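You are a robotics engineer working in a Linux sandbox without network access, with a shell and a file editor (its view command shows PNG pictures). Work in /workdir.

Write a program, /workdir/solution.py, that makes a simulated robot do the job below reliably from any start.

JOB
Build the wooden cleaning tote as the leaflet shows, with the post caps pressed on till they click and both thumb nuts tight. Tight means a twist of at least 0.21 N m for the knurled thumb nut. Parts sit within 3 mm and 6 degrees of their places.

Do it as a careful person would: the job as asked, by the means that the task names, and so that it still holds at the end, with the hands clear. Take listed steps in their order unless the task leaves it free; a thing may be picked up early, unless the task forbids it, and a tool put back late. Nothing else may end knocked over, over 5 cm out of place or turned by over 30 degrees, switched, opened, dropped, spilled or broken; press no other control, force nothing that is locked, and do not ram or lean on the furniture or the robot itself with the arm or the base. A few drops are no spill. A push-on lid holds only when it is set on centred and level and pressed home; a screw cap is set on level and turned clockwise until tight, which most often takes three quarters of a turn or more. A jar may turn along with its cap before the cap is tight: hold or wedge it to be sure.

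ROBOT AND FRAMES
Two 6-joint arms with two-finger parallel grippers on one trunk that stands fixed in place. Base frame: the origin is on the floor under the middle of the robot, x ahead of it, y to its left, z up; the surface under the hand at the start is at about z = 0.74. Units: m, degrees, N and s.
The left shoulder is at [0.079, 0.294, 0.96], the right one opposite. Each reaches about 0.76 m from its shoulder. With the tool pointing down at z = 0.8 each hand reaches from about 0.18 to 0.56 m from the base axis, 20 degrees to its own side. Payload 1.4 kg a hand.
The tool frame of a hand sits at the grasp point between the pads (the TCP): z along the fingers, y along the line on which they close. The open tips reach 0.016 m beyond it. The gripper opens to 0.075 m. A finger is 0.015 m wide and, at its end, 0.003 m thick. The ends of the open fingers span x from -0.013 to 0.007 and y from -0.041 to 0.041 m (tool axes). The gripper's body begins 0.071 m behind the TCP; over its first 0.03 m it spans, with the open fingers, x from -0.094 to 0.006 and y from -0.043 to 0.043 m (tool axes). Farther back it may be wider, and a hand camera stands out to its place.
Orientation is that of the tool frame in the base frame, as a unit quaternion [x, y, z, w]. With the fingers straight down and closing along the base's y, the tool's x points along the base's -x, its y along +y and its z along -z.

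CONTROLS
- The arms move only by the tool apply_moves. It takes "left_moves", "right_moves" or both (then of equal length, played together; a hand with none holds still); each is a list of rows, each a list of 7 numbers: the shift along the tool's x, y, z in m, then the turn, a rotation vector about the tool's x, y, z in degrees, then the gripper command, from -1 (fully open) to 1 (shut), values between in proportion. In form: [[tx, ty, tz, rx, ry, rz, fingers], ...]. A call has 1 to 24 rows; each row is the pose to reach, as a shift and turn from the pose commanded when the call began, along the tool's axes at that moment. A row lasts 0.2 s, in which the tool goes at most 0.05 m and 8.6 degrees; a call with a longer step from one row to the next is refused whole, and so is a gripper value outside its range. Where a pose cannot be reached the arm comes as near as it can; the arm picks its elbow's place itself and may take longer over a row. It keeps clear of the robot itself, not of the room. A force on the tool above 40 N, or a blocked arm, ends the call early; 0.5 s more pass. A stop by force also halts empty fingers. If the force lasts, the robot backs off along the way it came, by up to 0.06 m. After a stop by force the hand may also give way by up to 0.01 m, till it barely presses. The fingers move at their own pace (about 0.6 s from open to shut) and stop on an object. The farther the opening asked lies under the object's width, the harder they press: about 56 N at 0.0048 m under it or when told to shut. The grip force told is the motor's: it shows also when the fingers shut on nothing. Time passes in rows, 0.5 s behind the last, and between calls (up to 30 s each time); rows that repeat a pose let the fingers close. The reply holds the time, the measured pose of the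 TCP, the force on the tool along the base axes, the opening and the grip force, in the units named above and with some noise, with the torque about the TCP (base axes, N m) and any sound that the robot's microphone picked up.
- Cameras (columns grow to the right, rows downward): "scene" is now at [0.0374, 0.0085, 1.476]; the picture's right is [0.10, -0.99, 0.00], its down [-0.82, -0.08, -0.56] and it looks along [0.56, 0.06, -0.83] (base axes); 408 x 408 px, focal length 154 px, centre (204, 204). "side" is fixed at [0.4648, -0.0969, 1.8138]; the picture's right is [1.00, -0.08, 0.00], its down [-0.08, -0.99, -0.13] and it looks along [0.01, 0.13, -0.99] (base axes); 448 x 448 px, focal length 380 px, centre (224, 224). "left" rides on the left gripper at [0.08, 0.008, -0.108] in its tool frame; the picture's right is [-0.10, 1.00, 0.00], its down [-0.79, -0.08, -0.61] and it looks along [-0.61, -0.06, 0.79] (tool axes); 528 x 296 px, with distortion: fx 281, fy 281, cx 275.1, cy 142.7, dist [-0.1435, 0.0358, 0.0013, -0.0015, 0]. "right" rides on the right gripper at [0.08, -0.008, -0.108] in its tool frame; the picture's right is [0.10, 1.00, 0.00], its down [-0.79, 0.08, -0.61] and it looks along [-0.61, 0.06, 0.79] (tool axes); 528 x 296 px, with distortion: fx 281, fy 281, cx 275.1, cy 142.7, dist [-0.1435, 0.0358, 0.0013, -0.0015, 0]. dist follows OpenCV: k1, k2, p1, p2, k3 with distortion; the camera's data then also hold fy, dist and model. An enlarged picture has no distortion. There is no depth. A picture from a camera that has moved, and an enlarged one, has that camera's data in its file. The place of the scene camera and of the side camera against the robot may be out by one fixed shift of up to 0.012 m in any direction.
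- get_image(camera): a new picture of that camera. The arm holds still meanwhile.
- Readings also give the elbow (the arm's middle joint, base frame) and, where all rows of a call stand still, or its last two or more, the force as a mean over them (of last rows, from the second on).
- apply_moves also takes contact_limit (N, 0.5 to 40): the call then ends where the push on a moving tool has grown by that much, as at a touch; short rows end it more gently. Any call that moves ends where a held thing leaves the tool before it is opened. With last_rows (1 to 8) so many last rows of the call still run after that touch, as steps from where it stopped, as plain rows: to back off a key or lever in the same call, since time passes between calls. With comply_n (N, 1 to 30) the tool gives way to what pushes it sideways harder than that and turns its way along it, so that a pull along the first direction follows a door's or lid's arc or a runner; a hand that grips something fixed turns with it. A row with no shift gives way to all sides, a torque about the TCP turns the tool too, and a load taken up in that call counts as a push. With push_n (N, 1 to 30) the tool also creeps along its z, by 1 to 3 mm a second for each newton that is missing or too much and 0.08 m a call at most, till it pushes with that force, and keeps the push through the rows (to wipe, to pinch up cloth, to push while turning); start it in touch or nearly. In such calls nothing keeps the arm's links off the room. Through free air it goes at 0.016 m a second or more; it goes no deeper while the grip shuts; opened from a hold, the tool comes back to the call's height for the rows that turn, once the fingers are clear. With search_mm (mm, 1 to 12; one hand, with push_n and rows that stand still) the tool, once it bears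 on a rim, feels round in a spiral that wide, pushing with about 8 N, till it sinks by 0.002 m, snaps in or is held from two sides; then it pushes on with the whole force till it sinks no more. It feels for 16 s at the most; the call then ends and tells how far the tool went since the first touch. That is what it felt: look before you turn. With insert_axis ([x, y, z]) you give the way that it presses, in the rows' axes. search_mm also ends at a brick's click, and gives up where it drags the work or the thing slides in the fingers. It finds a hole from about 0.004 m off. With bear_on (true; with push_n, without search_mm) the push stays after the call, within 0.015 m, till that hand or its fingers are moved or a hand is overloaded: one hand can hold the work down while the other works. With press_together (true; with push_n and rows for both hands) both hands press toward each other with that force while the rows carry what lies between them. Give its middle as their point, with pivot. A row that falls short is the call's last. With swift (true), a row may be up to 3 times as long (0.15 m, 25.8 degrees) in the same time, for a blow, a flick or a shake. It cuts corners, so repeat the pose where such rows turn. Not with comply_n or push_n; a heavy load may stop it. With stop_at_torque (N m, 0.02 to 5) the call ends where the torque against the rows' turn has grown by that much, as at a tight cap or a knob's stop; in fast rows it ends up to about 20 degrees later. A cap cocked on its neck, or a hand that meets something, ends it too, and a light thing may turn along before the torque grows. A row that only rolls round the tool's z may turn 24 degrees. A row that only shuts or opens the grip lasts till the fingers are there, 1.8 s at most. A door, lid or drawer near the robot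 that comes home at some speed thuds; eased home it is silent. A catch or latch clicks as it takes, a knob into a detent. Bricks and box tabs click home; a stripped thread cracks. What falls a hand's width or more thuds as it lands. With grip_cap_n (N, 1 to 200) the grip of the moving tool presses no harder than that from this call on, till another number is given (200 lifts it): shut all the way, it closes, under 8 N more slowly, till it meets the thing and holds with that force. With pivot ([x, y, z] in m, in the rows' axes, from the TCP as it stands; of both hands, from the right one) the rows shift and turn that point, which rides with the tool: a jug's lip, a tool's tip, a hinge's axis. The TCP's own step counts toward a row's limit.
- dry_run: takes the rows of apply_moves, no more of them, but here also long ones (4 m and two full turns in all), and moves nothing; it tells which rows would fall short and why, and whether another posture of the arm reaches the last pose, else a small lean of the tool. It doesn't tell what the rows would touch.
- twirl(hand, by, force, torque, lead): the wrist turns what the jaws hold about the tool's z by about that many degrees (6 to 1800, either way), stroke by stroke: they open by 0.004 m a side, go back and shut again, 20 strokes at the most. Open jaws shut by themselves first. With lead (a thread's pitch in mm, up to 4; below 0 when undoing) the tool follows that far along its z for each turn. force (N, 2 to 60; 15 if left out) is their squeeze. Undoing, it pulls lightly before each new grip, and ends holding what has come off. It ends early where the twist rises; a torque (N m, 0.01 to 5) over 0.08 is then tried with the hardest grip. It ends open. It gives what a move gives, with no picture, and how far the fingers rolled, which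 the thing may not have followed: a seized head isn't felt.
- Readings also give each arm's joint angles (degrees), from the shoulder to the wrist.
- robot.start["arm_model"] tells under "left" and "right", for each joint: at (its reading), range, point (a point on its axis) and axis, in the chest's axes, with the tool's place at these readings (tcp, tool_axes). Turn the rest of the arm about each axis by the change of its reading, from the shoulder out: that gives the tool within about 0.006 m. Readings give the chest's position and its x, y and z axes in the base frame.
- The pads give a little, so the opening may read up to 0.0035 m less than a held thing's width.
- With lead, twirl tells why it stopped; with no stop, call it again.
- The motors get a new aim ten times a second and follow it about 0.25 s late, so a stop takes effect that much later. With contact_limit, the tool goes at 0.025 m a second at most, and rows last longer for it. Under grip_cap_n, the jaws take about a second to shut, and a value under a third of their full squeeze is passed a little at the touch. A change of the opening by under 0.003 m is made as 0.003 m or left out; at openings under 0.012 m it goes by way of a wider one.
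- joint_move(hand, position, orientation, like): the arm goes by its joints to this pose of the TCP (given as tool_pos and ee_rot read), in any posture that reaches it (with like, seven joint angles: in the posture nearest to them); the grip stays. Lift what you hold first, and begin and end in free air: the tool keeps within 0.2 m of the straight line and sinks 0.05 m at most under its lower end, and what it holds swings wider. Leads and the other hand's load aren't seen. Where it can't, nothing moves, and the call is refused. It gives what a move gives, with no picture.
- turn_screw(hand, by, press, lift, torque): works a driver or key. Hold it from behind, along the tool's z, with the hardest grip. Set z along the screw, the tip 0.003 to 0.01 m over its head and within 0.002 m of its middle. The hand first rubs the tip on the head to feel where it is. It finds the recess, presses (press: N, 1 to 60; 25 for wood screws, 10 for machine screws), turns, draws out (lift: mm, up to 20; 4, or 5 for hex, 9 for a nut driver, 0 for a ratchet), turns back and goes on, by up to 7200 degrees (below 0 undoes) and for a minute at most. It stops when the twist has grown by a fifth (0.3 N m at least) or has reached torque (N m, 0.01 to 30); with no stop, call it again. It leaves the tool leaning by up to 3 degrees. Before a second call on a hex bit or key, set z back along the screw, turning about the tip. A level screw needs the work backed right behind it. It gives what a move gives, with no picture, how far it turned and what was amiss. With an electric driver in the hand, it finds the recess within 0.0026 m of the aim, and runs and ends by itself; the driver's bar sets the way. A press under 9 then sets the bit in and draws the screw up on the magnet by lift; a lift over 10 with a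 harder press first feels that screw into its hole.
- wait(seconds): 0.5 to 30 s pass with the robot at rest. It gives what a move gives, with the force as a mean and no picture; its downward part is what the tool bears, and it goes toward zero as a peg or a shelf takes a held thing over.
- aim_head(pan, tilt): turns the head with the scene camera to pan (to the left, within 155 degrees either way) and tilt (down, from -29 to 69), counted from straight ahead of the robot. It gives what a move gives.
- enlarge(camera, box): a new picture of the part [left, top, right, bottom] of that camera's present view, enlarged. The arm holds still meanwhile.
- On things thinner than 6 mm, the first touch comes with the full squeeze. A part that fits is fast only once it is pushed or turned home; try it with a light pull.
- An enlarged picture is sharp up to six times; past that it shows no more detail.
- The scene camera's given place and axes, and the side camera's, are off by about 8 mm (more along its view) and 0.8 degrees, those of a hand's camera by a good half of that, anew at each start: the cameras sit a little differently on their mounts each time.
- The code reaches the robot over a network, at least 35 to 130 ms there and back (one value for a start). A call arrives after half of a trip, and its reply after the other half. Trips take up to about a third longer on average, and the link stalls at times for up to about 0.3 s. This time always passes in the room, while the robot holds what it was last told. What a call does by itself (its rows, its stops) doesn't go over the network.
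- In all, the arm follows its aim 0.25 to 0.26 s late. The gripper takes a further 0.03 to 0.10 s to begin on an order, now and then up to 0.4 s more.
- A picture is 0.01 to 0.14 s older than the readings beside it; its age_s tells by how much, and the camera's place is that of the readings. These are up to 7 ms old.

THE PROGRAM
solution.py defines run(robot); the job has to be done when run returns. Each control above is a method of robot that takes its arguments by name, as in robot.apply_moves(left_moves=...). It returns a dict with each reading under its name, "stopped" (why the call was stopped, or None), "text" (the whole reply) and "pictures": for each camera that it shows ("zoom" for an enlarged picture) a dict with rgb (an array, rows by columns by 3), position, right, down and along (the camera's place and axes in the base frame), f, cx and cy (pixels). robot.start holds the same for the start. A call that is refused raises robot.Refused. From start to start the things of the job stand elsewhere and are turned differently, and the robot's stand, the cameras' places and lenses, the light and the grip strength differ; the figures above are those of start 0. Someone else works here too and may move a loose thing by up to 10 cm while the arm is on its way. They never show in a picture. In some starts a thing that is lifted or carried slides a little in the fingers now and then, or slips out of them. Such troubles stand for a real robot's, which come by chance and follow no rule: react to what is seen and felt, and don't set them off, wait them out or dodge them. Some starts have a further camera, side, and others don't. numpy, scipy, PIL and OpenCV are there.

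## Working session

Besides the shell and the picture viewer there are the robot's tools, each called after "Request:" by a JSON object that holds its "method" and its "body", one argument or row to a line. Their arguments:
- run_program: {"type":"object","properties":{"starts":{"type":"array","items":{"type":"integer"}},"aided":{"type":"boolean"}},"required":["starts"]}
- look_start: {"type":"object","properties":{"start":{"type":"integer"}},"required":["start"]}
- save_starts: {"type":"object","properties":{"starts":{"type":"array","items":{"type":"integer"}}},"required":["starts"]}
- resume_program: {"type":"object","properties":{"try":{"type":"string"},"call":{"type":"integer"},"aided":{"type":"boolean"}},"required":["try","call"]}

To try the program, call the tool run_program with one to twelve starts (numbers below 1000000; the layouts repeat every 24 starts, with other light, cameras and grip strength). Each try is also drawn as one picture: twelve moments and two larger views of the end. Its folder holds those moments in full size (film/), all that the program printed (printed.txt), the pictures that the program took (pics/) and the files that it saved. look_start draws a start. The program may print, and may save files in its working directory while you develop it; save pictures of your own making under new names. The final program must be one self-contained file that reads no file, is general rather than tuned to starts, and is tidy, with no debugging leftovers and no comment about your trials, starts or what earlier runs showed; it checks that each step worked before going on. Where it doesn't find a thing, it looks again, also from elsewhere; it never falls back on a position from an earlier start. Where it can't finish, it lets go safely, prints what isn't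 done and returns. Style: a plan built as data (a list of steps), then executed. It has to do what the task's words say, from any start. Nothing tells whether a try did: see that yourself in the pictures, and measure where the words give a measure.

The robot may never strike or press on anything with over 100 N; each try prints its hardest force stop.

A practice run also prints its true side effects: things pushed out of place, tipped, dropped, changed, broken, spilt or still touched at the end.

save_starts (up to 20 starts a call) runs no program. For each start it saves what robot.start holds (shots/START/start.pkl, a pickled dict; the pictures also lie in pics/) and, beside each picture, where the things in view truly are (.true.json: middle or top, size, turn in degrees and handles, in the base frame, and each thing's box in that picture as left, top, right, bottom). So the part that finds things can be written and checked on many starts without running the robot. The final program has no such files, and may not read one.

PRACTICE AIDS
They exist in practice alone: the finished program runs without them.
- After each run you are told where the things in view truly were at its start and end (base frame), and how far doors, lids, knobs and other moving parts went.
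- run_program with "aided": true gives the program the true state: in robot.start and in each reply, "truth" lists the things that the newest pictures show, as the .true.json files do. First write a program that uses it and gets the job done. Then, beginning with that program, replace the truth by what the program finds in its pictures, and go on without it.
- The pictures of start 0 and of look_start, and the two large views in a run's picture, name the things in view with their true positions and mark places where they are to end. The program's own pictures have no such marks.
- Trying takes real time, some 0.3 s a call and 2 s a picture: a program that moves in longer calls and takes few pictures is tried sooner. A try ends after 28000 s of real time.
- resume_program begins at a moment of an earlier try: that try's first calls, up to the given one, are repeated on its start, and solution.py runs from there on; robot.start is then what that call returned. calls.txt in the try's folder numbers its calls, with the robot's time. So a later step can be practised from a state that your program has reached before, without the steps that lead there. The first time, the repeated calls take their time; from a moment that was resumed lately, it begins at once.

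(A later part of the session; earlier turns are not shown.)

```bash
cd /workdir && cat src/60_choose* src/38_world*
```

```text
# ----------------------------------------------------------------- choices

def hold(tilt, pad, lowest):
    """The tool's pose on a part: a point (x, z) of the pads on the part's axis, the fingertips at a height."""
    T = pointing(np.zeros(3), 0, tilt * DEG) @ shift(-pad[0] * MM, 0, -pad[1] * MM)
    tips = apply(T, np.array([(7, 0, 16), (-4, 0, 15)]) * MM)
    return raised(T, lowest * MM - tips[:, 2].min())


def turns(count):
    return turn("z", np.arange(count) * 2 * np.pi / count)


def tilt_cost(holds):
    return (np.arccos(np.clip(-holds[:, 2, 2], -1, 1)) / (30 * DEG)) ** 2


class Handling:
    """How a kind of part is taken and put in.  Sizes are given in mm.

    The first `exact` holds serve for assembly, the rest for moving it about.  Entry is the height
    over its seat at which it meets its opening, release the greatest at which it may be let go.
    """

    def __init__(self, width, opening, lift, entry, release, symmetry, two_sided, holds, exact):
        self.width, self.opening, self.lift, self.entry, self.release = np.array(
            [width, opening, lift, entry, release]) * MM
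        self.turns = turns(symmetry)
        self.alike = np.concatenate([self.turns, self.turns @ turn("x", np.pi)]) if two_sided else self.turns
        self.holds, self.exact = np.array(holds), exact


TILTS = (0, 15, -15, 30, -28, 42)
HANDLING = {
    "post": Handling(24, 46, 50, 87, 8, 4, True, [hold(t, (-3, 2), 12) for t in (0, 15, 30, -15)]
                     + [hold(t, (1, 9), 16) for t in (45, 60, -30, -45)], 4),
    "panel": Handling(4, 24, 85, 75, 52, 2, False, [hold(t, (-3, 2), 13) for t in (0, 15, 30, -15, -30)], 5),
    "cap": Handling(28, 50, 45, 7, 7, 24, False, [hold(t, (0, 9), -8) for t in TILTS], 1),
    "nut": Handling(28, 50, 45, 11, 8, 24, False, [hold(t, (0, 9), -3) for t in TILTS], 1),
    "bar": Handling(26, 48, 45, 25, 8, 2, True,
                    [shift(x) @ hold(t, (0, 9), -4.5) for x in (0, -0.04, 0.04, -0.06) for t in TILTS], 3),
}
PILLAR_OPENING, RAIL_OPENING = 0.04, 0.029
# Turns of the tool about its pads, for parts that it cannot meet squarely; they turn along as the fingers shut.
SKEWS = np.array([shift(z=9 * MM) @ turn("x", a * DEG) @ turn("z", b * DEG) @ shift(z=-9 * MM)
                  for a in (0, -13, 13) for b in (0, -13, 13)])

# A place in the base's frame for a part; ways_in are alternative lists of offsets that lead to above it.
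Seat = namedtuple("Seat", "name kind colour T ways_in", defaults=([[np.eye(4)]],))
# A way to carry a part: its grasp (the tool in the part's frame) and the hold that this amounts to.
Carry = namedtuple("Carry", "cost arm thing grasp hold")
# A way to move a fixture: its grasp, the poses that it passes, and the loose parts in its way.
Haul = namedtuple("Haul", "cost arm grasp path blockers")


def outline(shape, T):
    """Points round the area that a shape covers, seen from above; T may be a stack of poses."""
    (x0, y0, _), (x1, y1, _) = shape.bounds()
    corners = np.array([(x0, y0, 0), (x1, y0, 0), (x1, y1, 0), (x0, y1, 0)])
    return apply(T, np.linspace(corners, np.roll(corners, -1, 0), 8, endpoint=False).reshape(-1, 3))[..., :2]


class Ground:
    """A map of the distance to the nearest of some convex areas, and to the table's edge if that is given."""

    CORNER, CELL = np.array([0.0, -0.8]), 2 * MM

    def __init__(self, areas, table_edges=None):
        free = np.ones((800, 450), np.uint8)
        if table_edges is not None:
            places = np.stack(np.meshgrid(np.arange(450), np.arange(800)), -1) * self.CELL + self.CORNER
            free[(places @ table_edges[:, :2].T + table_edges[:, 2]).max(-1) > 0.02] = 0
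        for points in areas:
            cv2.fillConvexPoly(free, cv2.convexHull(self.cells(points.reshape(-1, 2))), 0)
        self.distances = cv2.distanceTransform(free, cv2.DIST_L2, 5) * self.CELL

    def cells(self, points):
        return np.round((points - self.CORNER) / self.CELL).astype(np.int32)

    def clearance(self, points):
        """The least distance over the last but one axis of the points."""
        cells = np.clip(self.cells(points), 0, (449, 799))
        return self.distances[cells[..., 1], cells[..., 0]].min(-1)


def grid(xs, ys, yaws):
    """Poses on the table, by place and heading."""
    x, y = np.meshgrid(xs, ys)
    return shift(x.reshape(-1, 1), y.reshape(-1, 1)) @ turn("z", np.asarray(yaws))


class Planner:
    """Chooses arms, grasps and places by the effort that they take."""

    def __init__(self, world, arms):
        self.world, self.arms = world, arms
        self.reserved = []

    def loose(self, kind=None, colour=None):
        """The known parts that are still to be put in."""
        return [t for t in self.world.things if t.kind in HANDLING and t.known() and t.parent is not self.world.base
                and kind in (None, t.kind) and colour in (None, t.colour)]

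    def picks(self, arm, thing, skews=SKEWS[:1]):
        """For each hold the least effort of taking a part, and the grasp for that."""
        way, where = HANDLING[thing.kind], thing.world()
        T = where @ way.alike[:, None] @ way.holds[:, None, None] @ skews
        square = np.broadcast_to((np.abs(T[..., :1, 2, 1]) < 0.12) & (T[..., :1, 2, 2] < -0.4), T.shape[:3])
        tips = apply(T, np.vstack(finger_points(FINGER_BACK[1:2], way.opening)) * MM)[..., 2].min(-1)
        T = raised(T, np.maximum(self.world.table.world()[2, 3] + 2.2 * MM - tips, 0))
        cost = np.full(square.shape, np.inf)
        cost[square] = arm.space(way.opening, [thing]).effort(T[square], np.array([0, 0.2, 0.5, 1]) * way.lift)
        cost = (cost + 12 * norm(skews[:, :3, :3] - np.eye(3)).sum(1)).reshape(len(T), -1)
        best = T.reshape(len(T), -1, 4, 4)[np.arange(len(T)), cost.argmin(1)]
        return cost.min(1) + tilt_cost(way.holds) + 15 * np.abs(way.holds[:, 0, 3]), inverse(where) @ best

    def placings(self, arm, seat, holds, part=None):
        """For each hold the least effort of putting a part in its seat, and the turn in the seat for that."""
        way = HANDLING[seat.kind]
        T = self.world.base.world() @ seat.T @ way.turns[None] @ holds[:, None]
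        space = Space(self.world, arm.tool, way.width + 0.016, but=[part])
        cost = space.effort(T, np.linspace(way.release, way.entry + 0.025, 4), 0.012)
        cost += np.minimum(space.effort(T, [8 * MM], 0.012), 1)
        return cost.min(1), way.turns[cost.argmin(1)]

    def seat_costs(self, arm, seat):
        way = HANDLING[seat.kind]
        return np.r_[self.placings(arm, seat, way.holds[:way.exact])[0], np.full(len(way.holds) - way.exact, np.inf)]

    def carry(self, seat, parts):
        """The easiest way to bring one of some parts straight to a seat."""
        found = [Carry(np.inf, None, None, None, None)]
        for arm in self.arms:
            placing = self.seat_costs(arm, seat)
            for thing in parts if np.isfinite(placing).any() else ():
                picking, grasps = self.picks(arm, thing)
                k = np.argmin(picking + placing)
                found.append(Carry(picking[k] + placing[k], arm, thing, grasps[k], HANDLING[seat.kind].holds[k]))
        return min(found, key=lambda carry: carry.cost)

    def spots(self, thing):
        """Free poses on the table for a part, by place and by twelve headings, and a cost for their lack of room."""
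        others = [footprint(t) for t in self.world.things if t.known() and t is not thing and t.kind != "stand"
                  and not isinstance(t.parent, Tool)]
        ground = Ground(others + self.reserved, self.world.table_edges)
        T = grid(np.arange(0.27, 0.59, 0.02), np.arange(-0.56, 0.57, 0.025), np.arange(12) * 30 * DEG)
        room = ground.clearance(outline(thing.shape, T))
        cost = np.where(room > 0.022, 2 * np.maximum(1 - room / 0.06, 0) ** 2, np.inf)
        some = np.isfinite(cost).any(1)
        return self.world.table.world() @ T[some] @ KINDS[thing.kind].rests[0].T, cost[some]

    def ferry(self, thing, seat=None, held=None):
        """A way to set a part upright on a free spot from which it can go to a seat, and that spot."""
        way = HANDLING[thing.kind]
        spots, spot_costs = self.spots(thing)
        onward, options = np.full(spot_costs.shape, np.inf), []
        for arm in self.arms:
            space = arm.space(way.opening, [thing])
            reach = np.array([space.reach(spots @ T, (0, way.lift)) for T in way.holds])
            later = self.seat_costs(arm, seat) if seat else np.where(np.arange(len(reach)) < way.exact, 0, np.inf)
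            onward = np.minimum(onward, (reach + (later + tilt_cost(way.holds))[:, None, None]).min(0))
            if held is None:
                options += [(Carry(cost, arm, thing, grasp, T), costs) for cost, grasp, T, costs
                            in zip(*self.picks(arm, thing, SKEWS), way.holds, reach) if np.isfinite(cost)]
            elif held is arm:
                T = inverse(thing.T)
                options.append((Carry(0, arm, thing, T, T), space.reach(spots @ T, (0, way.lift))))
        step = max(1, 12 // len(way.turns))
        onward = np.minimum(np.min([np.roll(onward, k, 1) for k in range(0, 12, step)], 0), 8)
        spot_costs = spot_costs + onward + 2 * norm(spots[..., :2, 3] - thing.world()[:2, 3])
        best = (np.inf, None, None)
        for carry, costs in sorted(options, key=lambda option: option[0].cost)[:8]:
            near = np.unravel_index(np.argsort(costs + spot_costs, None)[:60], costs.shape)
            space = Space(self.world, carry.arm.tool, way.opening, but=[thing])
            costs = carry.cost + spot_costs[near] + space.effort(spots[near] @ carry.hold, (0, way.lift / 2, way.lift))
            if costs.min() < best[0]:
                best = costs.min(), carry, spots[near][costs.argmin()]
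        if best[1] is None:
            raise Trouble(f"no arm can move a {thing.kind} to a free spot")
        return best[1]._replace(cost=best[0]), best[2]

    def haul(self, fixture, goal, grasps, opening, handle=None):
        """The easiest way to move the base or the rack along the table to a goal."""
        world, start = self.world, fixture.world()
        path = np.array([between(start, goal, share) for share in np.linspace(0, 1, 9)])
        fixed = [t for t in world.things if t.known() and t.kind in ("base", "rack", "leaflet") and t is not fixture]
        swept = outline(fixture.shape, path)
        room = Ground([footprint(t) for t in fixed]).clearance(swept)
        if room.min() < min(0.02, room[0] - 3 * MM, room[-1] - 3 * MM) or room[1:].min() <= 0:
            return Haul(np.inf, None, None, path, [])
        lane = Ground([swept[k:k + 2] for k in range(8)])
        blockers = [t for t in self.loose() if t.parent is world.table and lane.clearance(footprint(t)) < 0.018]
        found = []
        for arm in self.arms:
            space = arm.space(opening, [handle])
            cost = np.max([space.reach(T @ grasps, (0, 0.04)) for T in path[::2]], 0) + tilt_cost(grasps)
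            easy = np.argsort(cost)[:12]
            cost = cost[easy] + space.effort(start @ grasps[easy], (0, 0.02, 0.04, 0.06), 0.01)
            found.append(Haul(cost.min() / 2 + 1.5 * len(blockers), arm, grasps[easy[cost.argmin()]], path, blockers))
        return min(found, key=lambda haul: haul.cost)

    def best_haul(self, fixture, goals, costs, *how):
        """Tries the goals from the cheapest on, while a better sum may still come."""
        best = Haul(np.inf, None, None, None, [])
        for k in np.argsort(costs)[:150]:
            if costs[k] >= best.cost:
                break
            haul = self.haul(fixture, goals[k], *how)
            if haul.cost + costs[k] < best.cost:
                best = haul._replace(cost=haul.cost + costs[k])
        if best.arm is None:
            raise Trouble(f"there is no way to move the {fixture.kind}")
        return best

    def reach_costs(self, arm, kind, poses, heights):
        """The least strain of holding a part at each of some poses, in any hold that serves for assembly."""
        way, space = HANDLING[kind], arm.space()
        holds = way.holds[:way.exact]
        return np.min([space.reach(poses[:, None] @ way.turns[::1 + len(way.turns) // 20] @ T, heights).min(1) + cost
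                       for T, cost in zip(holds, tilt_cost(holds))], 0)

    def work_costs(self, poses, seats):
        """How hard it is to fill the seats with the base at each of some poses."""
        total = np.zeros(len(poses))
        for seat in reversed(seats):
            ok, way, costs = np.isfinite(total), HANDLING[seat.kind], []
            parts = np.array([t.world() for t in self.loose(seat.kind)]).reshape(-1, 4, 4)
            for arm in self.arms:
                away = np.isinf(self.reach_costs(arm, seat.kind, parts, (0,))).mean() if len(parts) else 0
                fetching = (np.inf if away > 0.8 else 0) if seat.kind == "panel" else away
                costs.append(fetching + self.reach_costs(arm, seat.kind, poses[ok] @ seat.T, (0, way.entry + 0.03)))
            total[ok] += np.min(costs, 0)
        return total

    def base_haul(self, seats):
        """How to bring the base to where the arms can work on it; None if it stands well."""
        world, start = self.world, self.world.base.world()
        goals = world.table.world() @ grid(np.arange(0.32, 0.5, 0.015), np.arange(-0.22, 0.23, 0.02),
                                           heading(start) + np.arange(-90, 91, 15) * DEG).reshape(-1, 4, 4)
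        fixed = [footprint(t) for t in world.things if t.known() and t.kind in ("rack", "leaflet")]
        room = Ground(fixed + self.reserved[:1], world.table_edges).clearance(outline(world.base.shape, goals))
        goals, room = goals[room > 0.022], room[room > 0.022]
        costs = self.work_costs(goals, seats) + 3 * np.maximum(1 - room / 0.05, 0) ** 2
        costs += 3 * norm(goals[:, :2, 3] - start[:2, 3]) + 0.5 * np.abs(wrap(heading(goals) - heading(start)))
        grasps = np.concatenate([shift(x * MM, y * MM) @ turns(12) @ hold(tilt, (-3, 2), 124)
                                 for x, y in MIDDLES for tilt in (0, 15, 30)])
        haul = self.best_haul(world.base, goals, costs, grasps, PILLAR_OPENING)
        return haul if haul.cost + 1 < self.work_costs(start[None], seats)[0] else None

    def rack_haul(self):
        """How to draw the rack near by one of its panels; None if all of them are within reach."""
        rack, way = self.world.rack, HANDLING["panel"]
        panels, start = self.world.children(rack), rack.world()
        moves = grid(np.arange(-0.2, 0.01, 0.0125), np.arange(-0.08, 0.081, 0.02), np.arange(-10, 11, 10) * DEG)
        goals = (shift(*start[:3, 3]) @ moves @ pose(rot=start[:3, :3])).reshape(-1, 4, 4)
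        goals = np.concatenate([start[None], goals])
        costs = np.min([np.max([self.reach_costs(arm, "panel", goals @ panel.seat, (0, way.lift + 0.01))
                                for panel in panels], 0) for arm in self.arms], 0)
        if costs[0] < 2:
            return None, None
        room = Ground([], self.world.table_edges).clearance(np.minimum(outline(rack.shape, goals), (0.58, 1)))
        costs = np.where(room > 0.015, costs + 12 * norm(goals[:, :2, 3] - start[:2, 3]), np.inf)
        costs += 3 * np.abs(wrap(heading(goals) - heading(start)))
        handle = min(panels, key=lambda panel: panel.world()[0, 3])
        grasps = (handle.T @ way.turns[:, None] @ way.holds).reshape(-1, 4, 4)
        return self.best_haul(rack, goals, costs, grasps, way.opening, handle), handle

    def rack_return(self, home):
        """How to push the empty rack back to where it stood, by a pair of its rails."""
        steps = np.arange(-2, 3) * 0.0125
        moves = grid(steps, steps, np.arange(-8, 9, 8) * DEG).reshape(-1, 4, 4)
        costs = 100 * norm(moves[:, :2, 3]) + 3 * np.abs(heading(moves))
        goals = shift(*home[:3, 3]) @ moves @ pose(rot=home[:3, :3])
        grasps = np.concatenate([shift(0, y * MM) @ turns(2) @ hold(tilt, (0, 9), 15)
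                                 for y in RACK_SLOTS for tilt in TILTS[:5]])
        return self.best_haul(self.world.rack, goals, costs, grasps, RAIL_OPENING)

    def views(self, arm, point):
        """Tool poses from which the hand's camera sees a point, with their effort."""
        T = np.concatenate([pointing(point, np.arange(24) * 15 * DEG, tilt * DEG)
                            @ shift(distance * np.sin(angle) - 0.08, 0, 0.108 - distance * np.cos(angle))
                            for tilt in (-20, 0, 15, 30) for distance in (0.27, 0.34) for angle in (0.35, 0.55)])
        cost = arm.space(FULL_GAP).effort(T, wanted=0.06) + 20 * np.maximum(TABLE_Z + 0.16 - T[:, 2, 3], 0)
        eyes = (T @ arm.mount)[:, :3, 3]
        cost[[STAND.hides(point[None], eye, 0.01)[0] for eye in eyes]] = np.inf
        return T[cost < 2.5], cost[cost < 2.5]


# ------------------------------------------------------------------- world

# A way to rest on the table: the pose, and the turn about the vertical after which it looks the same.
Rest = namedtuple("Rest", "T period")
Kind = namedtuple("Kind", "shape count colours rests")
ON_SIDE = turn("x", 90 * DEG)
KINDS = {
    "base": Kind(base_shape(), 1, ["wood"], [Rest(np.eye(4), np.pi)]),
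    "leaflet": Kind(leaflet_shape(), 1, ["white"], [Rest(turn("y", 28 * DEG), 2 * np.pi)]),
    "rack": Kind(rack_shape(), 1, ["blue", "yellow", "brown"], [Rest(np.eye(4), np.pi)]),
    "bar": Kind(bar_shape(), 1, ["brown"], [Rest(shift(z=7 * MM), np.pi), Rest(shift(z=13 * MM) @ ON_SIDE, np.pi)]),
    "post": Kind(post_shape(), 4, ["wood"],
                 [Rest(shift(z=40 * MM), np.pi / 2), Rest(shift(z=12 * MM) @ ON_SIDE, np.pi)]),
    "nut": Kind(nut_shape(), 2, ["yellow"], [Rest(shift(z=7.5 * MM), 0), Rest(shift(z=14 * MM) @ ON_SIDE, np.pi)]),
    "cap": Kind(cap_shape(), 4, ["brown"], [Rest(shift(z=11 * MM), 0), Rest(shift(z=14 * MM) @ ON_SIDE, 2 * np.pi)]),
    "panel": Kind(panel_shape(), 7, ["white", "blue", "yellow"], [Rest(shift(z=2 * MM) @ ON_SIDE, np.pi)]),
}
GOOD_SCORE, SURE_SCORE = 0.42, 0.72


def resting_spread(T, mm, deg):
    """The covariance of a thing that may slide and turn on the table, in its own axes."""
    axes = adjoint(pose(rot=T[:3, :3].T))
    return axes @ spread((mm, mm, 0.2), (0.2, 0.2, deg)) @ axes.T


def footprint(thing):
    return apply(thing.world(), thing.shape.corners())[:, :2]


class Thing(Frame):
    """A part or a fixture.  Its parent is the table, the rack, the base or a tool; None while it is lost."""

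    def __init__(self, belief, kind, shape):
        super().__init__(belief, None, np.eye(4), spread(0, 0))
        self.kind, self.shape = kind, shape
        self.colour, self.seat = None, None
        self.rest = KINDS[kind].rests[0] if kind in KINDS else None

    def known(self):
        return self.parent is not None and (not isinstance(self.parent, Thing) or self.parent.known())


class World:
    """What stands where, and the means to find that out from pictures."""

    def __init__(self):
        self.belief = Belief()
        self.floor = Frame(self.belief, None, np.eye(4), spread(0, 0))
        self.table = Frame(self.belief, self.floor, shift(z=TABLE_Z), spread((0, 0, 3), 0))
        self.things = [Thing(self.belief, name, kind.shape) for name, kind in KINDS.items() for _ in range(kind.count)]
        self.things.append(Thing(self.belief, "stand", STAND))
        self.things[-1].parent = self.floor
        self.base, self.rack = self.all("base")[0], self.all("rack")[0]
        self.head = self.table_edges = None
        for panel, y in zip(self.all("panel"), RACK_SLOTS):
            panel.seat = shift(0, y * MM, 43 * MM)
            panel.attach(self.rack, panel.seat, spread((2, 0.7, 0.3), (1.5, 0.3, 1)))

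    def all(self, kind):
        return [thing for thing in self.things if thing.kind == kind]

    def children(self, parent):
        return [thing for thing in self.things if thing.parent is parent]

    def whole(self, thing):
        """The shape of a thing together with the parts that sit in it."""
        shape = Shape(thing.shape.core / MM)
        for part, T in [(thing, np.eye(4))] + [(child, child.seat) for child in self.children(thing)]:
            shape.include(part.shape, T)
        return shape

    def screens(self, picture, but=()):
        back = inverse(picture.camera.world())
        return [(t.shape, back @ t.world()) for t in self.things if t.known() and t not in but]

    def set_down(self, thing, T, rest, mm, deg):
        """Notes that a thing rests on the table, at the place and heading of T."""
        thing.rest = rest
        T = planar(T) @ rest.T
        thing.attach(self.table, T, resting_spread(T, mm, deg if rest.period else 0.1))

    def fit(self, picture, thing, whole=False, slack=0):
        T, cov, _ = self.belief.relative(thing, picture.camera)
        if whole:
            return Fit(picture, self.whole(thing), T, cov + slack, self.screens(picture, [thing] + self.children(thing)))
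        return Fit(picture, thing.shape, T, cov + slack, self.screens(picture, [thing]))

    def judge(self, fit, match, thing):
        """Whether a match is the thing."""
        colours = KINDS[thing.kind].colours
        painted = bool(self.children(thing)) or isinstance(thing.parent, Tool) or fit.colour(match.T, colours) in colours + [None]
        return match.score > GOOD_SCORE and match.evidence > 12 and painted

    def observe(self, picture, thing, whole=False, slacks=()):
        """Corrects a thing from a picture: True if it is there, False if not, None if its place is hidden.

        While the fit is poor, it is tried with each of the slacks added to the thing's covariance.
        """
        best = None
        for slack in (0, *slacks):
            fit = self.fit(picture, thing, whole, slack)
            if fit.visible(fit.T, 100)[2] < 60:
                return None
            match = fit.best()
            if match and self.judge(fit, match, thing) and fit.surprise(match) < 50:
                if best is None or match.evidence > 1.12 * best.evidence:
                    best, needed = match, slack
            if best and best.score > SURE_SCORE:
                break
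        if best:
            thing.loosen(needed)
            self.belief.update(thing, picture.camera, best)
            thing.colour = thing.colour or fit.colour(best.T, KINDS[thing.kind].colours)
        return best is not None

    def track(self, picture, thing):
        """Observes a thing on the table, allowing for a nudge; it counts as lost if its place is plainly empty."""
        length = np.ptp(footprint(thing), axis=0).max() / MM
        slacks = [resting_spread(thing.T, mm, 8 if thing.rest.period else 0) for mm in (7, max(7, length / 5))]
        seen = self.observe(picture, thing, True, slacks)
        if seen is False:
            if self.fit(picture, thing, True).share() < 0.5:
                return None
            thing.parent = None
        return seen

    def missing(self):
        return [thing for thing in self.things if thing.parent is None and thing.kind != "leaflet"]

    def seeds(self, picture, kind, height, cell):
        """Places on the table where the picture has the colours of a kind and no known thing explains them."""
        u = np.argwhere(picture.painted(KINDS[kind].colours)[::3, ::3])[:, ::-1] * 3.0
        if not len(u):
            return []
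        camera, rays = inverse(self.table.world()) @ picture.camera.world(), picture.rays(u)
        fall = np.minimum(rays @ camera[2, :3], -1e-3)[:, None]
        places = apply(camera, rays * (height - camera[2, 3]) / fall)[:, :2]
        ok = picture.shows(rays * -camera[2, 3] / fall, self.screens(picture), 2 * MM) & self.on_table(places, -0.03)
        _, index, counts = np.unique(np.floor(places[ok] / cell), axis=0, return_inverse=True, return_counts=True)
        area = (3 * camera[2, 3] / picture.f) ** 2
        return [places[ok][index.ravel() == k].mean(0) for k in np.argsort(-counts)[:40]
                if counts[k] * area > 0.15 * min(cell, 0.04) ** 2]

    def find(self, picture, thing, rest):
        """Searches a whole picture for a lost thing that rests on the table in a given way."""
        size = thing.shape.ball()[1]
        cell, step = max(0.016, size / 2.2), 15 * DEG if size > 0.06 else 30 * DEG
        period, before = 100 * DEG if thing.kind == "leaflet" else rest.period or step, thing.T
        yaws = heading(before) + np.arange(-period / 2, period / 2, step)
        shape, screens, tried = self.whole(thing), self.screens(picture), []
        for seed, yaw in itertools.product(self.seeds(picture, thing.kind, rest.T[2, 3], cell), yaws):
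            self.set_down(thing, shift(*seed) @ turn("z", yaw), rest, 0.6 * cell / MM, 0.4 * step / DEG)
            fit = Fit(picture, shape, *self.belief.relative(thing, picture.camera)[:2], screens)
            twists, score = fit.search(150)
            tried.append((score, fit, twists, shift(*seed) @ turn("z", yaw)))
        found = []
        for _, fit, twists, start in sorted(tried, key=lambda t: -t[0])[:10]:
            match = fit.best(twists[:1])
            if match and self.judge(fit, match, thing) and (fit.colour(match.T, ()) or not len(shape.core)):
                core, place = apply(match.T, shape.core), (picture.camera.world() @ match.T)[:2, 3]
                if self.on_table(place, -0.02) and not any((other.distance(apply(inverse(T), core)) < 4 * MM).any() for other, T in screens):
                    found.append((match.evidence * match.score, match))
        thing.parent, thing.T = None, before
        if found:
            match = max(found, key=lambda f: f[0])[1]
            self.set_down(thing, picture.camera.world() @ match.T @ inverse(rest.T), rest, 30, 10)
            self.observe(picture, thing, True) or self.belief.update(thing, picture.camera, match)
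        return bool(found)

    def find_lost(self, picture):
        for way in (0, 1):
            for name, kind in KINDS.items():
                for thing in self.all(name):
                    if thing.parent is None and way < len(kind.rests) and not self.find(picture, thing, kind.rests[way]):
                        break

    def map_table(self, picture):
        """Notes the outline of the grey table top."""
        grid = np.stack(np.meshgrid(np.arange(0.25, 0.6, 2 * MM), np.arange(-0.7, 0.7, 2 * MM), TABLE_Z), -1)[:, :, 0]
        u = picture.project(apply(inverse(picture.camera.world()), grid))
        light, hues = sample(picture.rgb, u).mean(2), sample(picture.hues(), u)
        grey = (np.abs(hues) < (0.13, 0.06)).all(2) & (u > 0).all(2) & (u < picture.size).all(2)
        grey &= light > 0.6 * np.median(light[grey])
        _, labels, sizes, _ = cv2.connectedComponentsWithStats(cv2.morphologyEx(np.uint8(grey), cv2.MORPH_OPEN,
                                                                                np.ones((9, 9))))
        top = grid[labels == 1 + sizes[1:, cv2.CC_STAT_AREA].argmax()]
        self.table_edges = ConvexHull(top[:, :2]).equations

    def on_table(self, places, margin=0.0):
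        """Whether places (x, y) lie over the table; for its nearest and farthest strip, the next seen part decides."""
        x, y = places[..., 0], places[..., 1]
        seen = np.stack([np.clip(x, 0.26 + max(margin, 0), 0.56), y, np.ones_like(y)], -1)
        return ((seen @ self.table_edges.T).max(-1) < -margin) & (x > 0.15) & (x < 0.8)


def stitch(tiles):
    """One picture out of enlarged parts of the same view."""
    f = tiles[0]["f"]
    spans = np.array([[(-t["cx"], -t["cy"]), np.subtract(t["rgb"].shape[1::-1], (t["cx"], t["cy"]))] for t in tiles])
    spans = spans * f / np.array([t["f"] for t in tiles])[:, None, None]
    corner, size = spans[:, 0].min(0), tuple((spans[:, 1].max(0) - spans[:, 0].min(0)).astype(int))
    total, weight = np.zeros((*size[::-1], 3), np.float32), np.full((*size[::-1], 1), 1e-6, np.float32)
    for tile, span in zip(tiles, spans):
        scale = f / tile["f"]
        warp = np.c_[np.eye(2) * scale, span[0] - corner + (scale - 1) / 2]
        share = np.outer(*(np.bartlett(n) + 1e-3 for n in tile["rgb"].shape[:2])).astype(np.float32)
        share = cv2.warpAffine(share, warp, size)[..., None]
        total += share * cv2.warpAffine(tile["rgb"], warp, size, flags=cv2.INTER_CUBIC, borderMode=cv2.BORDER_REPLICATE)
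        weight += share
    return {**tiles[0], "rgb": total / weight, "cx": -corner[0], "cy": -corner[1]}
```

```bash
cd /workdir && cat src/10_kin* src/20_shapes* src/40_space* 
```

```text
# -------------------------------------------------------------- kinematics

SIDES = {"left": 1, "right": -1}
UPPER_ARM, FOREARM, ELBOW_OFFSET, WRIST = 0.264, 0.245, 0.06, 0.0738
TOOL = shift(0.044, 0, 0.1663)
JOINT_AXES = "zyyyxz"
JOINT_LOW = np.array([-125, -45, 32, -87, -70, -115]) * DEG
JOINT_HIGH = np.array([125, 100, 170, 87, 70, 115]) * DEG
JOINT_EASE = np.array([20, 15, 28, 10, 30, 20]) * DEG


def chain(side, q):
    """The frames of the six joints and of the tool, for one posture or many."""
    links = (shift(0.06, 0.3 * SIDES[side], 0.96), shift(0.02), shift(z=UPPER_ARM),
             shift(-ELBOW_OFFSET, 0, FOREARM), shift(z=WRIST), np.eye(4))
    frames, T = [], np.eye(4)
    for k, (link, axis) in enumerate(zip(links, JOINT_AXES)):
        T = T @ link @ turn(axis, q[..., k])
        frames.append(T)
    return frames + [T @ TOOL]


def forward(side, q):
    return chain(side, q)[-1]


def backward(side, T):
    """The elbow-up posture for tool poses T; not a number where out of reach."""
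    w = (T @ inverse(TOOL))[..., :3, 3] - (0.06, 0.3 * SIDES[side], 0.96)
    q1 = np.arctan2(w[..., 1], w[..., 0])
    local = turn("z", -q1) @ T
    pitch = np.arctan2(local[..., 0, 2], local[..., 2, 2]) % (2 * np.pi)
    q5 = -np.arcsin(np.clip(local[..., 1, 2], -1, 1))
    q6 = np.arctan2(local[..., 1, 0], local[..., 1, 1])
    r = norm(w[..., :2]) - 0.02 - WRIST * np.sin(pitch)
    z = w[..., 2] - WRIST * np.cos(pitch)
    lower = np.hypot(FOREARM, ELBOW_OFFSET)
    cosine = (r * r + z * z - UPPER_ARM ** 2 - lower ** 2) / (2 * UPPER_ARM * lower)
    bend = np.arccos(np.where(np.abs(cosine) < 1, cosine, np.nan))
    q2 = np.arctan2(r, z) - np.arctan2(lower * np.sin(bend), UPPER_ARM + lower * np.cos(bend))
    q3 = bend + np.arctan2(ELBOW_OFFSET, FOREARM)
    return np.stack([q1, q2, q3, pitch - q2 - q3, q5, q6], -1)


def strain(q):
    """How near postures come to the ends of the joints' ranges; infinite beyond them."""
    spare = np.minimum(q - JOINT_LOW, JOINT_HIGH - q) / JOINT_EASE
    return np.where((spare > 0.1).all(-1), 2 * (np.maximum(1 - spare, 0) ** 2).sum(-1), np.inf)


def joint_twists(side, q):
    """The twist of the tool, in its own axes, for a turn of each joint."""
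    frames = chain(side, q)
    back = inverse(frames[-1])
    return np.stack([adjoint(back @ F)[:, 3 + "xyz".index(a)] for F, a in zip(frames, JOINT_AXES)], 1)


def pointing(p, yaw, tilt=0.0):
    """A tool pose at p: fingers down and leaning by tilt towards yaw, the camera behind them."""
    p = np.asarray(p)
    return shift(p[..., 0], p[..., 1], p[..., 2]) @ turn("z", yaw) @ turn("y", np.pi - np.asarray(tilt))


# ------------------------------------------------------------------ shapes

class Shape:
    """Edges to look for, and the boxes and tubes that hide them.  Sizes are given in mm."""

    def __init__(self, core=()):
        self.core = np.reshape(core, (-1, 3)) * MM
        self.points, self.tangents = np.zeros((0, 3)), np.zeros((0, 3))
        self.boxes, self.tubes = np.zeros((0, 2, 3)), np.zeros((0, 5))

    def path(self, corners, closed=False):
        corners = np.array(corners, float)
        for a, b in zip(corners, np.roll(corners, -1, 0) if closed else corners[1:]):
            length = norm(b - a)
            n = max(1, round(length))
            self.points = np.vstack([self.points, (a + np.outer(np.arange(n) + 0.5, b - a) / n) * MM])
            self.tangents = np.vstack([self.tangents, np.tile((b - a) / length, (n, 1))])

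    def level(self, outline, *heights):
        for z in heights:
            self.path([(x, y, z) for x, y in outline], closed=True)

    def ring(self, r, *heights, at=(0, 0)):
        t = np.linspace(0, 2 * np.pi, round(6 * r) + 6, endpoint=False)
        self.level(np.c_[np.cos(t), np.sin(t)] * r * (1 + t[1] ** 2 / 8) + at, *heights)

    def solid(self, x, y, z):
        self.boxes = np.vstack([self.boxes, [np.sort([x, y, z]).T * MM]])

    def block(self, x, y, z):
        outline = [(x[0], y[0]), (x[1], y[0]), (x[1], y[1]), (x[0], y[1])]
        self.level(outline, *z)
        for corner in outline:
            self.path([(*corner, h) for h in z])
        self.solid(x, y, z)

    def tube(self, r, z, at=(0, 0)):
        self.tubes = np.vstack([self.tubes, np.array([*at, r, *z]) * MM])

    def plate(self, x, y, r, z):
        """A board with round corners."""
        t = np.linspace(0, np.pi / 2, 7)
        signs = ((1, 1), (-1, 1), (-1, -1), (1, -1))
        self.level([(i * (x - r) + r * np.cos(a + k * np.pi / 2), j * (y - r) + r * np.sin(a + k * np.pi / 2))
                    for k, (i, j) in enumerate(signs) for a in t], *z)
        self.solid((r - x, x - r), (-y, y), z)
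        self.solid((-x, x), (r - y, y - r), z)

    def post(self, z, at=(0, 0)):
        half = 11.8
        quarter = np.array([(7, 3), (half, 3), (half, half), (3, half), (3, 7)])
        outline = np.vstack([quarter @ np.linalg.matrix_power([[0, 1], [-1, 0]], k) for k in range(4)])
        self.level(outline + at, *z)
        for corner in outline[np.abs(outline).max(1) == half] + at:
            self.path([(*corner, h) for h in z])
        self.solid(np.add((-7, 7), at[0]), np.add((-7, 7), at[1]), z)
        for i, j in itertools.product((1, -1), repeat=2):
            self.solid(np.array((3, half)) * i + at[0], np.array((3, half)) * j + at[1], z)

    def include(self, other, T):
        """Adds another shape, which may be turned by right angles about z."""
        self.points = np.vstack([self.points, apply(T, other.points)])
        self.tangents = np.vstack([self.tangents, other.tangents @ T[:3, :3].T])
        self.boxes = np.vstack([self.boxes, np.sort(apply(T, other.boxes), 1)])
        self.tubes = np.vstack([self.tubes, other.tubes + np.r_[T[:2, 3], 0, T[2, 3], T[2, 3]]])

    def bounds(self):
        across = self.tubes[:, 2:3] * (1, 1, 0)
        corners = np.vstack([self.boxes.reshape(-1, 3), self.tubes[:, [0, 1, 3]] - across,
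                             self.tubes[:, [0, 1, 4]] + across])
        return corners.min(0), corners.max(0)

    def corners(self):
        return np.array(list(itertools.product(*np.transpose(self.bounds()))))

    def ball(self):
        """The middle and the radius of a ball around the shape."""
        low, high = self.bounds()
        return (low + high) / 2, norm(high - low) / 2

    def distance(self, points):
        """How far each point is from the solids; negative within them."""
        beyond = [np.maximum(low - points, points - high) for low, high in self.boxes]
        beyond += [np.c_[norm(points[:, :2] - (x, y)) - r, np.maximum(z0 - points[:, 2], points[:, 2] - z1)]
                   for x, y, r, z0, z1 in self.tubes]
        return np.min([norm(np.maximum(b, 0)) + np.minimum(b.max(1), 0) for b in beyond], 0)

    def edges(self, eye):
        """Points and tangents of the edges, with the outlines of tubes as seen from eye."""
        points, tangents = [self.points], [self.tangents]
        for x, y, r, z0, z1 in self.tubes:
            towards = np.arctan2(eye[1] - y, eye[0] - x)
            aside = np.arccos(r / max(r, np.hypot(eye[1] - y, eye[0] - x)))
            z = np.arange(z0 + MM / 2, z1, MM)
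            for a in (towards - aside, towards + aside):
                points.append(np.stack(np.broadcast_arrays(x + r * np.cos(a), y + r * np.sin(a), z), 1))
                tangents.append(np.tile(UP, (len(z), 1)))
        return np.vstack(points), np.vstack(tangents)

    def hides(self, points, eye, grown=-0.1 * MM):
        """Which of the points cannot be seen from eye."""
        ray = eye - points
        ray[np.abs(ray) < 1e-9] = 1e-9
        a = (self.boxes[:, None, 0] - grown - points) / ray
        b = (self.boxes[:, None, 1] + grown - points) / ray
        enter, leave = [np.minimum(a, b).max(2)], [np.maximum(a, b).min(2)]
        flat = (ray[:, :2] ** 2).sum(1)
        for x, y, r, z0, z1 in self.tubes:
            off = points[:, :2] - (x, y)
            mid = -(off * ray[:, :2]).sum(1) / flat
            half = np.sqrt(np.maximum(mid ** 2 - ((off ** 2).sum(1) - (r + grown) ** 2) / flat, 0))
            a, b = (z0 - grown - points[:, 2]) / ray[:, 2], (z1 + grown - points[:, 2]) / ray[:, 2]
            enter.append(np.maximum(mid - half, np.minimum(a, b)))
            leave.append(np.minimum(mid + half, np.maximum(a, b)))
        enter, leave = np.vstack(enter), np.vstack(leave)
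        return ((leave > np.maximum(enter, 0)) & (enter < 1)).any(0)


CORNERS = [(i * 110, j * 55) for i in (1, -1) for j in (1, -1)]
MIDDLES = [(0, 55), (0, -55)]


def base_shape():
    s = Shape([(x, y, 15) for x in (-80, -40, 40, 80) for y in (-60, -20, 20, 60)])
    s.plate(131.75, 76.75, 7.8, (2, 15))
    for at in CORNERS:
        s.level(np.array([(13, 13), (-13, 13), (-13, -13), (13, -13)]) + at, 15)
        s.tube(2.9, (15, 95.5), at)
    for at in MIDDLES:
        s.post((15, 89.7), at)
        s.tube(6, (89.7, 165.1), at)
        s.tube(3.8, (165.1, 190.2), at)
        s.ring(6, 89.7, 165.1, at=at)
        s.ring(3.7, 190.2, at=at)
    return s


def post_shape():
    s = Shape([(0, 0, z) for z in range(-35, 40, 7)])
    s.post((-39.8, 39.8))
    s.ring(4, -39.8, 39.8)
    return s


def panel_shape():
    s = Shape([(x, 0, z) for x in (-36, -18, 0, 18, 36) for z in (-20, 0, 20, 32)])
    s.block((-47.5, 47.5), (-2, 2), (-37, 37))
    return s


def cap_shape():
    s = Shape(list(itertools.product((-6, 0, 6), (-6, 0, 6), (0,))))
    s.tube(14, (-11, -0.6))
    s.tube(12, (-0.6, 7.3))
    s.solid((-6, 6), (-6, 6), (7.3, 10.5))
    s.ring(14, -11, -0.6)
    s.ring(12, 7.3)
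    return s


def nut_shape():
    s = Shape(list(itertools.product((-8, 8), (-8, 0, 8), (0, 5))))
    s.tube(13.9, (-3.6, 7.5))
    s.tube(9, (-7.5, -3.6))
    s.ring(14, -3.6, 7.5)
    s.ring(9, -7.5)
    s.ring(4.4, -7.5, 7.5)
    return s


def bar_shape():
    s = Shape([(x, y, 0) for x in (-66, -42, -20, 0, 20, 42, 66) for y in (-6, 6)])
    s.plate(73.9, 12.9, 7.7, (-7, 6.7))
    for x in (-55, 55):
        s.ring(4.7, -7, 6.7, at=(x, 0))
    return s


RACK_SLOTS = np.arange(-3, 4) * 34


def rack_shape():
    s = Shape()
    s.block((-40, 40), (-122, 122), (0, 6))
    for y, side in itertools.product(RACK_SLOTS, (1, -1)):
        s.block((-36, 36), (y + side * 3, y + side * 11), (6, 26))
    return s


def leaflet_shape():
    s = Shape()
    s.path([(0, -210, 1), (0, 210, 1), (0, 210, 305), (0, -210, 305)], closed=True)
    s.solid((0, 40), (-210, 210), (0, 305))
    return s


def box_shape(x, y, z):
    s = Shape()
    s.solid(x, y, z)
    return s


STAND = box_shape((-80, 157), (-415, 415), (790, 890))
UNSEEN = box_shape((250, 750), (-400, 400), (740, 930))


FINGER_BACK = np.array([(6.85, 0, 14.4), (7, 2.7, 15.6), (7.25, 7.67, -12.7), (7.3, 21.1, -44.9)])
FINGER_FRONT = np.array([(6.85, 0, 14.4), (-3.3, 0, 14.4), (-15.9, 0, 1.35), (-22.7, 0.5, -6.1), (-38, 1.5, -23.15)])
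FINGER_ROOT = np.array([(20, 0, -68), (20, 24, -68), (-60, 0, -50), (-60, 24, -60)])


def finger_points(points, gap):
    """The same points on both fingers, in mm."""
    return [(points + (0, gap / MM / 2, 0)) * (1, side, 1) for side in (1, -1)]


def fingers_shape(gap):
    s = Shape()
    for outline in finger_points(FINGER_BACK, gap) + finger_points(FINGER_FRONT, gap):
        s.path(outline)
    return s


# -------------------------------------------------------------- free space

def balls(radius, *points):
    return np.array([(*p, radius) for p in points], float)


FINGER_BALLS = np.vstack([
    balls(1.5, (5.5, 1.5, 14.5), (-2, 1.5, 13.5), (-8, 1.5, 7.5), (-14, 1.5, 1)),
    balls(2.5, (4.5, 2.5, 6), (-3, 2.5, 3)),
    balls(3.5, (3.5, 3.5, -3), (-7, 3.5, -5), (-18, 3.5, -7)),
    balls(5, (2, 5, -15), (-11, 5, -16), (-25, 5, -17)),
    balls(8, (0, 8, -30), (-17, 8, -30), (-34, 8, -30)),
    balls(11, (0, 11, -47), (-22, 11, -47), (-46, 11, -47), (8, 11, -60), (-18, 11, -66), (-42, 11, -66),
          (-66, 11, -72), (-86, 11, -74))])
HAND_BALLS = np.vstack([
    balls(15, *itertools.product((-81, -56, -32, -7), (-30, 0, 30), (-86,))),
    balls(45, (-44, 0, -125), (-44, 0, -166)),
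    balls(10, (12, 0, -124), (30, 0, -124), (48, 0, -123), (66, 0, -123))])
WRIST_BALLS = balls(38, (-45, 0, 74)) * MM
FOREARM_BALLS = balls(45, (0, 0, 0), (-60, 0, 70), (-60, 0, 130), (-60, 0, 190), (-60, 0, 245)) * MM


def filling(shape, T):
    """Balls that fill the box around a small part at pose T."""
    low, high = shape.bounds()
    radius = (high - low).min() / 2
    axes = [np.linspace(a + radius, b - radius, 1 + round((b - a - 2 * radius) / 0.016)) for a, b in zip(low, high)]
    centres = apply(T, np.array(list(itertools.product(*axes))))
    return np.c_[centres, np.full(len(centres), radius * 1.1)]


class Space:
    """The room that an arm has with a given opening and load, among the known things but those named."""

    FAR = 0.04

    def __init__(self, world, tool, gap, load=None, but=()):
        self.tool, self.side, self.table_z = tool, tool.side, world.table.world()[2, 3]
        self.obstacles = [(thing.shape, thing.world()) for thing in world.things
                          if thing.known() and thing is not load and thing not in but]
        if not world.base.known():
            self.obstacles.append((UNSEEN, np.eye(4)))
        fingers = [np.c_[points, FINGER_BALLS[:, 3]] for points in finger_points(FINGER_BALLS[:, :3], gap)]
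        hand = np.vstack([*fingers, HAND_BALLS, balls(21, (88, 8 * SIDES[self.side], -119))]) * MM
        carried = filling(load.shape, load.T) if load else np.zeros((0, 4))
        self.parts = ((6, np.vstack([carried, hand])), (3, WRIST_BALLS), (2, FOREARM_BALLS))
        self.radii = np.concatenate([part[:, 3] for _, part in self.parts])
        self.may_touch = (self.radii < 4 * MM) | (np.arange(len(self.radii)) < len(carried))

    def room(self, q):
        """For each posture the least distance to anything (negative out of reach) and the height over the table."""
        read = self.tool.as_read(q)
        ok = ((read > JOINT_LOW - 8 * DEG) & (read < JOINT_HIGH + 2 * DEG)).all(-1)
        room, height = np.full(ok.shape, -1.0), np.zeros(ok.shape)
        frames = chain(self.side, q[ok])
        centres = np.concatenate([apply(frames[k], part[:, :3]) for k, part in self.parts], -2)
        radii = np.broadcast_to(self.radii, centres.shape[:2])
        heights = centres[..., 2] - radii - self.table_z
        gaps = np.where(self.may_touch & (heights > 0), self.FAR, np.minimum(heights, self.FAR))
        for shape, T in self.obstacles:
            corners = apply(T, shape.corners())
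            near = heights + self.table_z < corners[:, 2].max() + self.FAR
            near[near] = (np.abs(centres[near] - corners.mean(0)) - radii[near][:, None]
                          < np.ptp(corners, axis=0) / 2 + self.FAR).all(1)
            if near.any():
                gaps[near] = np.minimum(gaps[near], shape.distance(apply(inverse(T), centres[near])) - radii[near])
        room[ok], height[ok] = gaps.min(1), heights.min(1)
        return room, height

    def reach(self, T, heights=(0,)):
        """The strain of holding the tool at poses T, each raised by each of the heights."""
        return np.max([strain(self.tool.as_read(backward(self.side, raised(T, h)))) for h in heights], 0)

    def effort(self, T, heights=(0,), wanted=0.015):
        """The same, plus a cost for having less room than wanted; infinite where the arm does not fit."""
        cost = self.reach(T, heights)
        ok = np.isfinite(cost)
        if ok.any():
            room = self.room(backward(self.side, np.array([raised(T[ok], h) for h in heights])))[0].min(0)
            cost[ok] += np.where(room > wanted / 10, 3 * np.maximum(1 - room / wanted, 0) ** 2, np.inf)
        return cost

    def route(self, start, goal, wanted=0.03):
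        """Four postures from start to goal; the way between them keeps the wanted distance wherever it can."""
        ends = self.room(np.array([start, goal]))
        least = min(wanted / 2.5, ends[0].min() - 1.5 * MM)

        def costs(routes):
            t = np.linspace(0, 1, count)[:, None]
            q = routes[:, :-1, None] * (1 - t) + routes[:, 1:, None] * t
            steps = norm(np.diff(forward(self.side, q)[..., :3, 3], axis=2)) + 0.05 * norm(np.diff(q, axis=2))
            room, height = (value[..., 1:] for value in self.room(q))
            burden = 30 * np.maximum(1 - room / wanted, 0) ** 2 + 10 * np.maximum(1 - height / 0.11, 0) ** 2
            blocked = ((room < least) | (height < min(0, ends[1].min() - MM))).any((1, 2))
            return (steps * (1 + burden)).sum((1, 2)) + 1000 * blocked, (steps * burden).sum((1, 2))

        best = start + np.outer(np.linspace(0, 1, 4), goal - start)
        count = int(np.clip(norm(goal - start) / (5 * DEG), 8, 22))
        (lowest,), (burden,) = costs(best[None])
        for k, scale in enumerate((1, 0.6, 0.3, 0.6) * 6):
            if lowest < 1000 and (burden < 0.15 or k >= 4):
                break
            routes = np.repeat(best[None], 16, 0)
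            routes[:, 1:3] += RANDOM.normal((0, -6, -4, 0, 0, 0), (12, 12, 12, 12, 4, 12), (16, 2, 6)) * DEG * scale
            routes[:, 1:3] = np.clip(routes[:, 1:3], JOINT_LOW + 6 * DEG, JOINT_HIGH - 6 * DEG)
            found, burdens = costs(routes)
            if found.min() < lowest:
                best, lowest, burden = routes[found.argmin()], found.min(), burdens[found.argmin()]
        if lowest >= 1000:
            raise Trouble("there is no free way for the arm")
        return best
```

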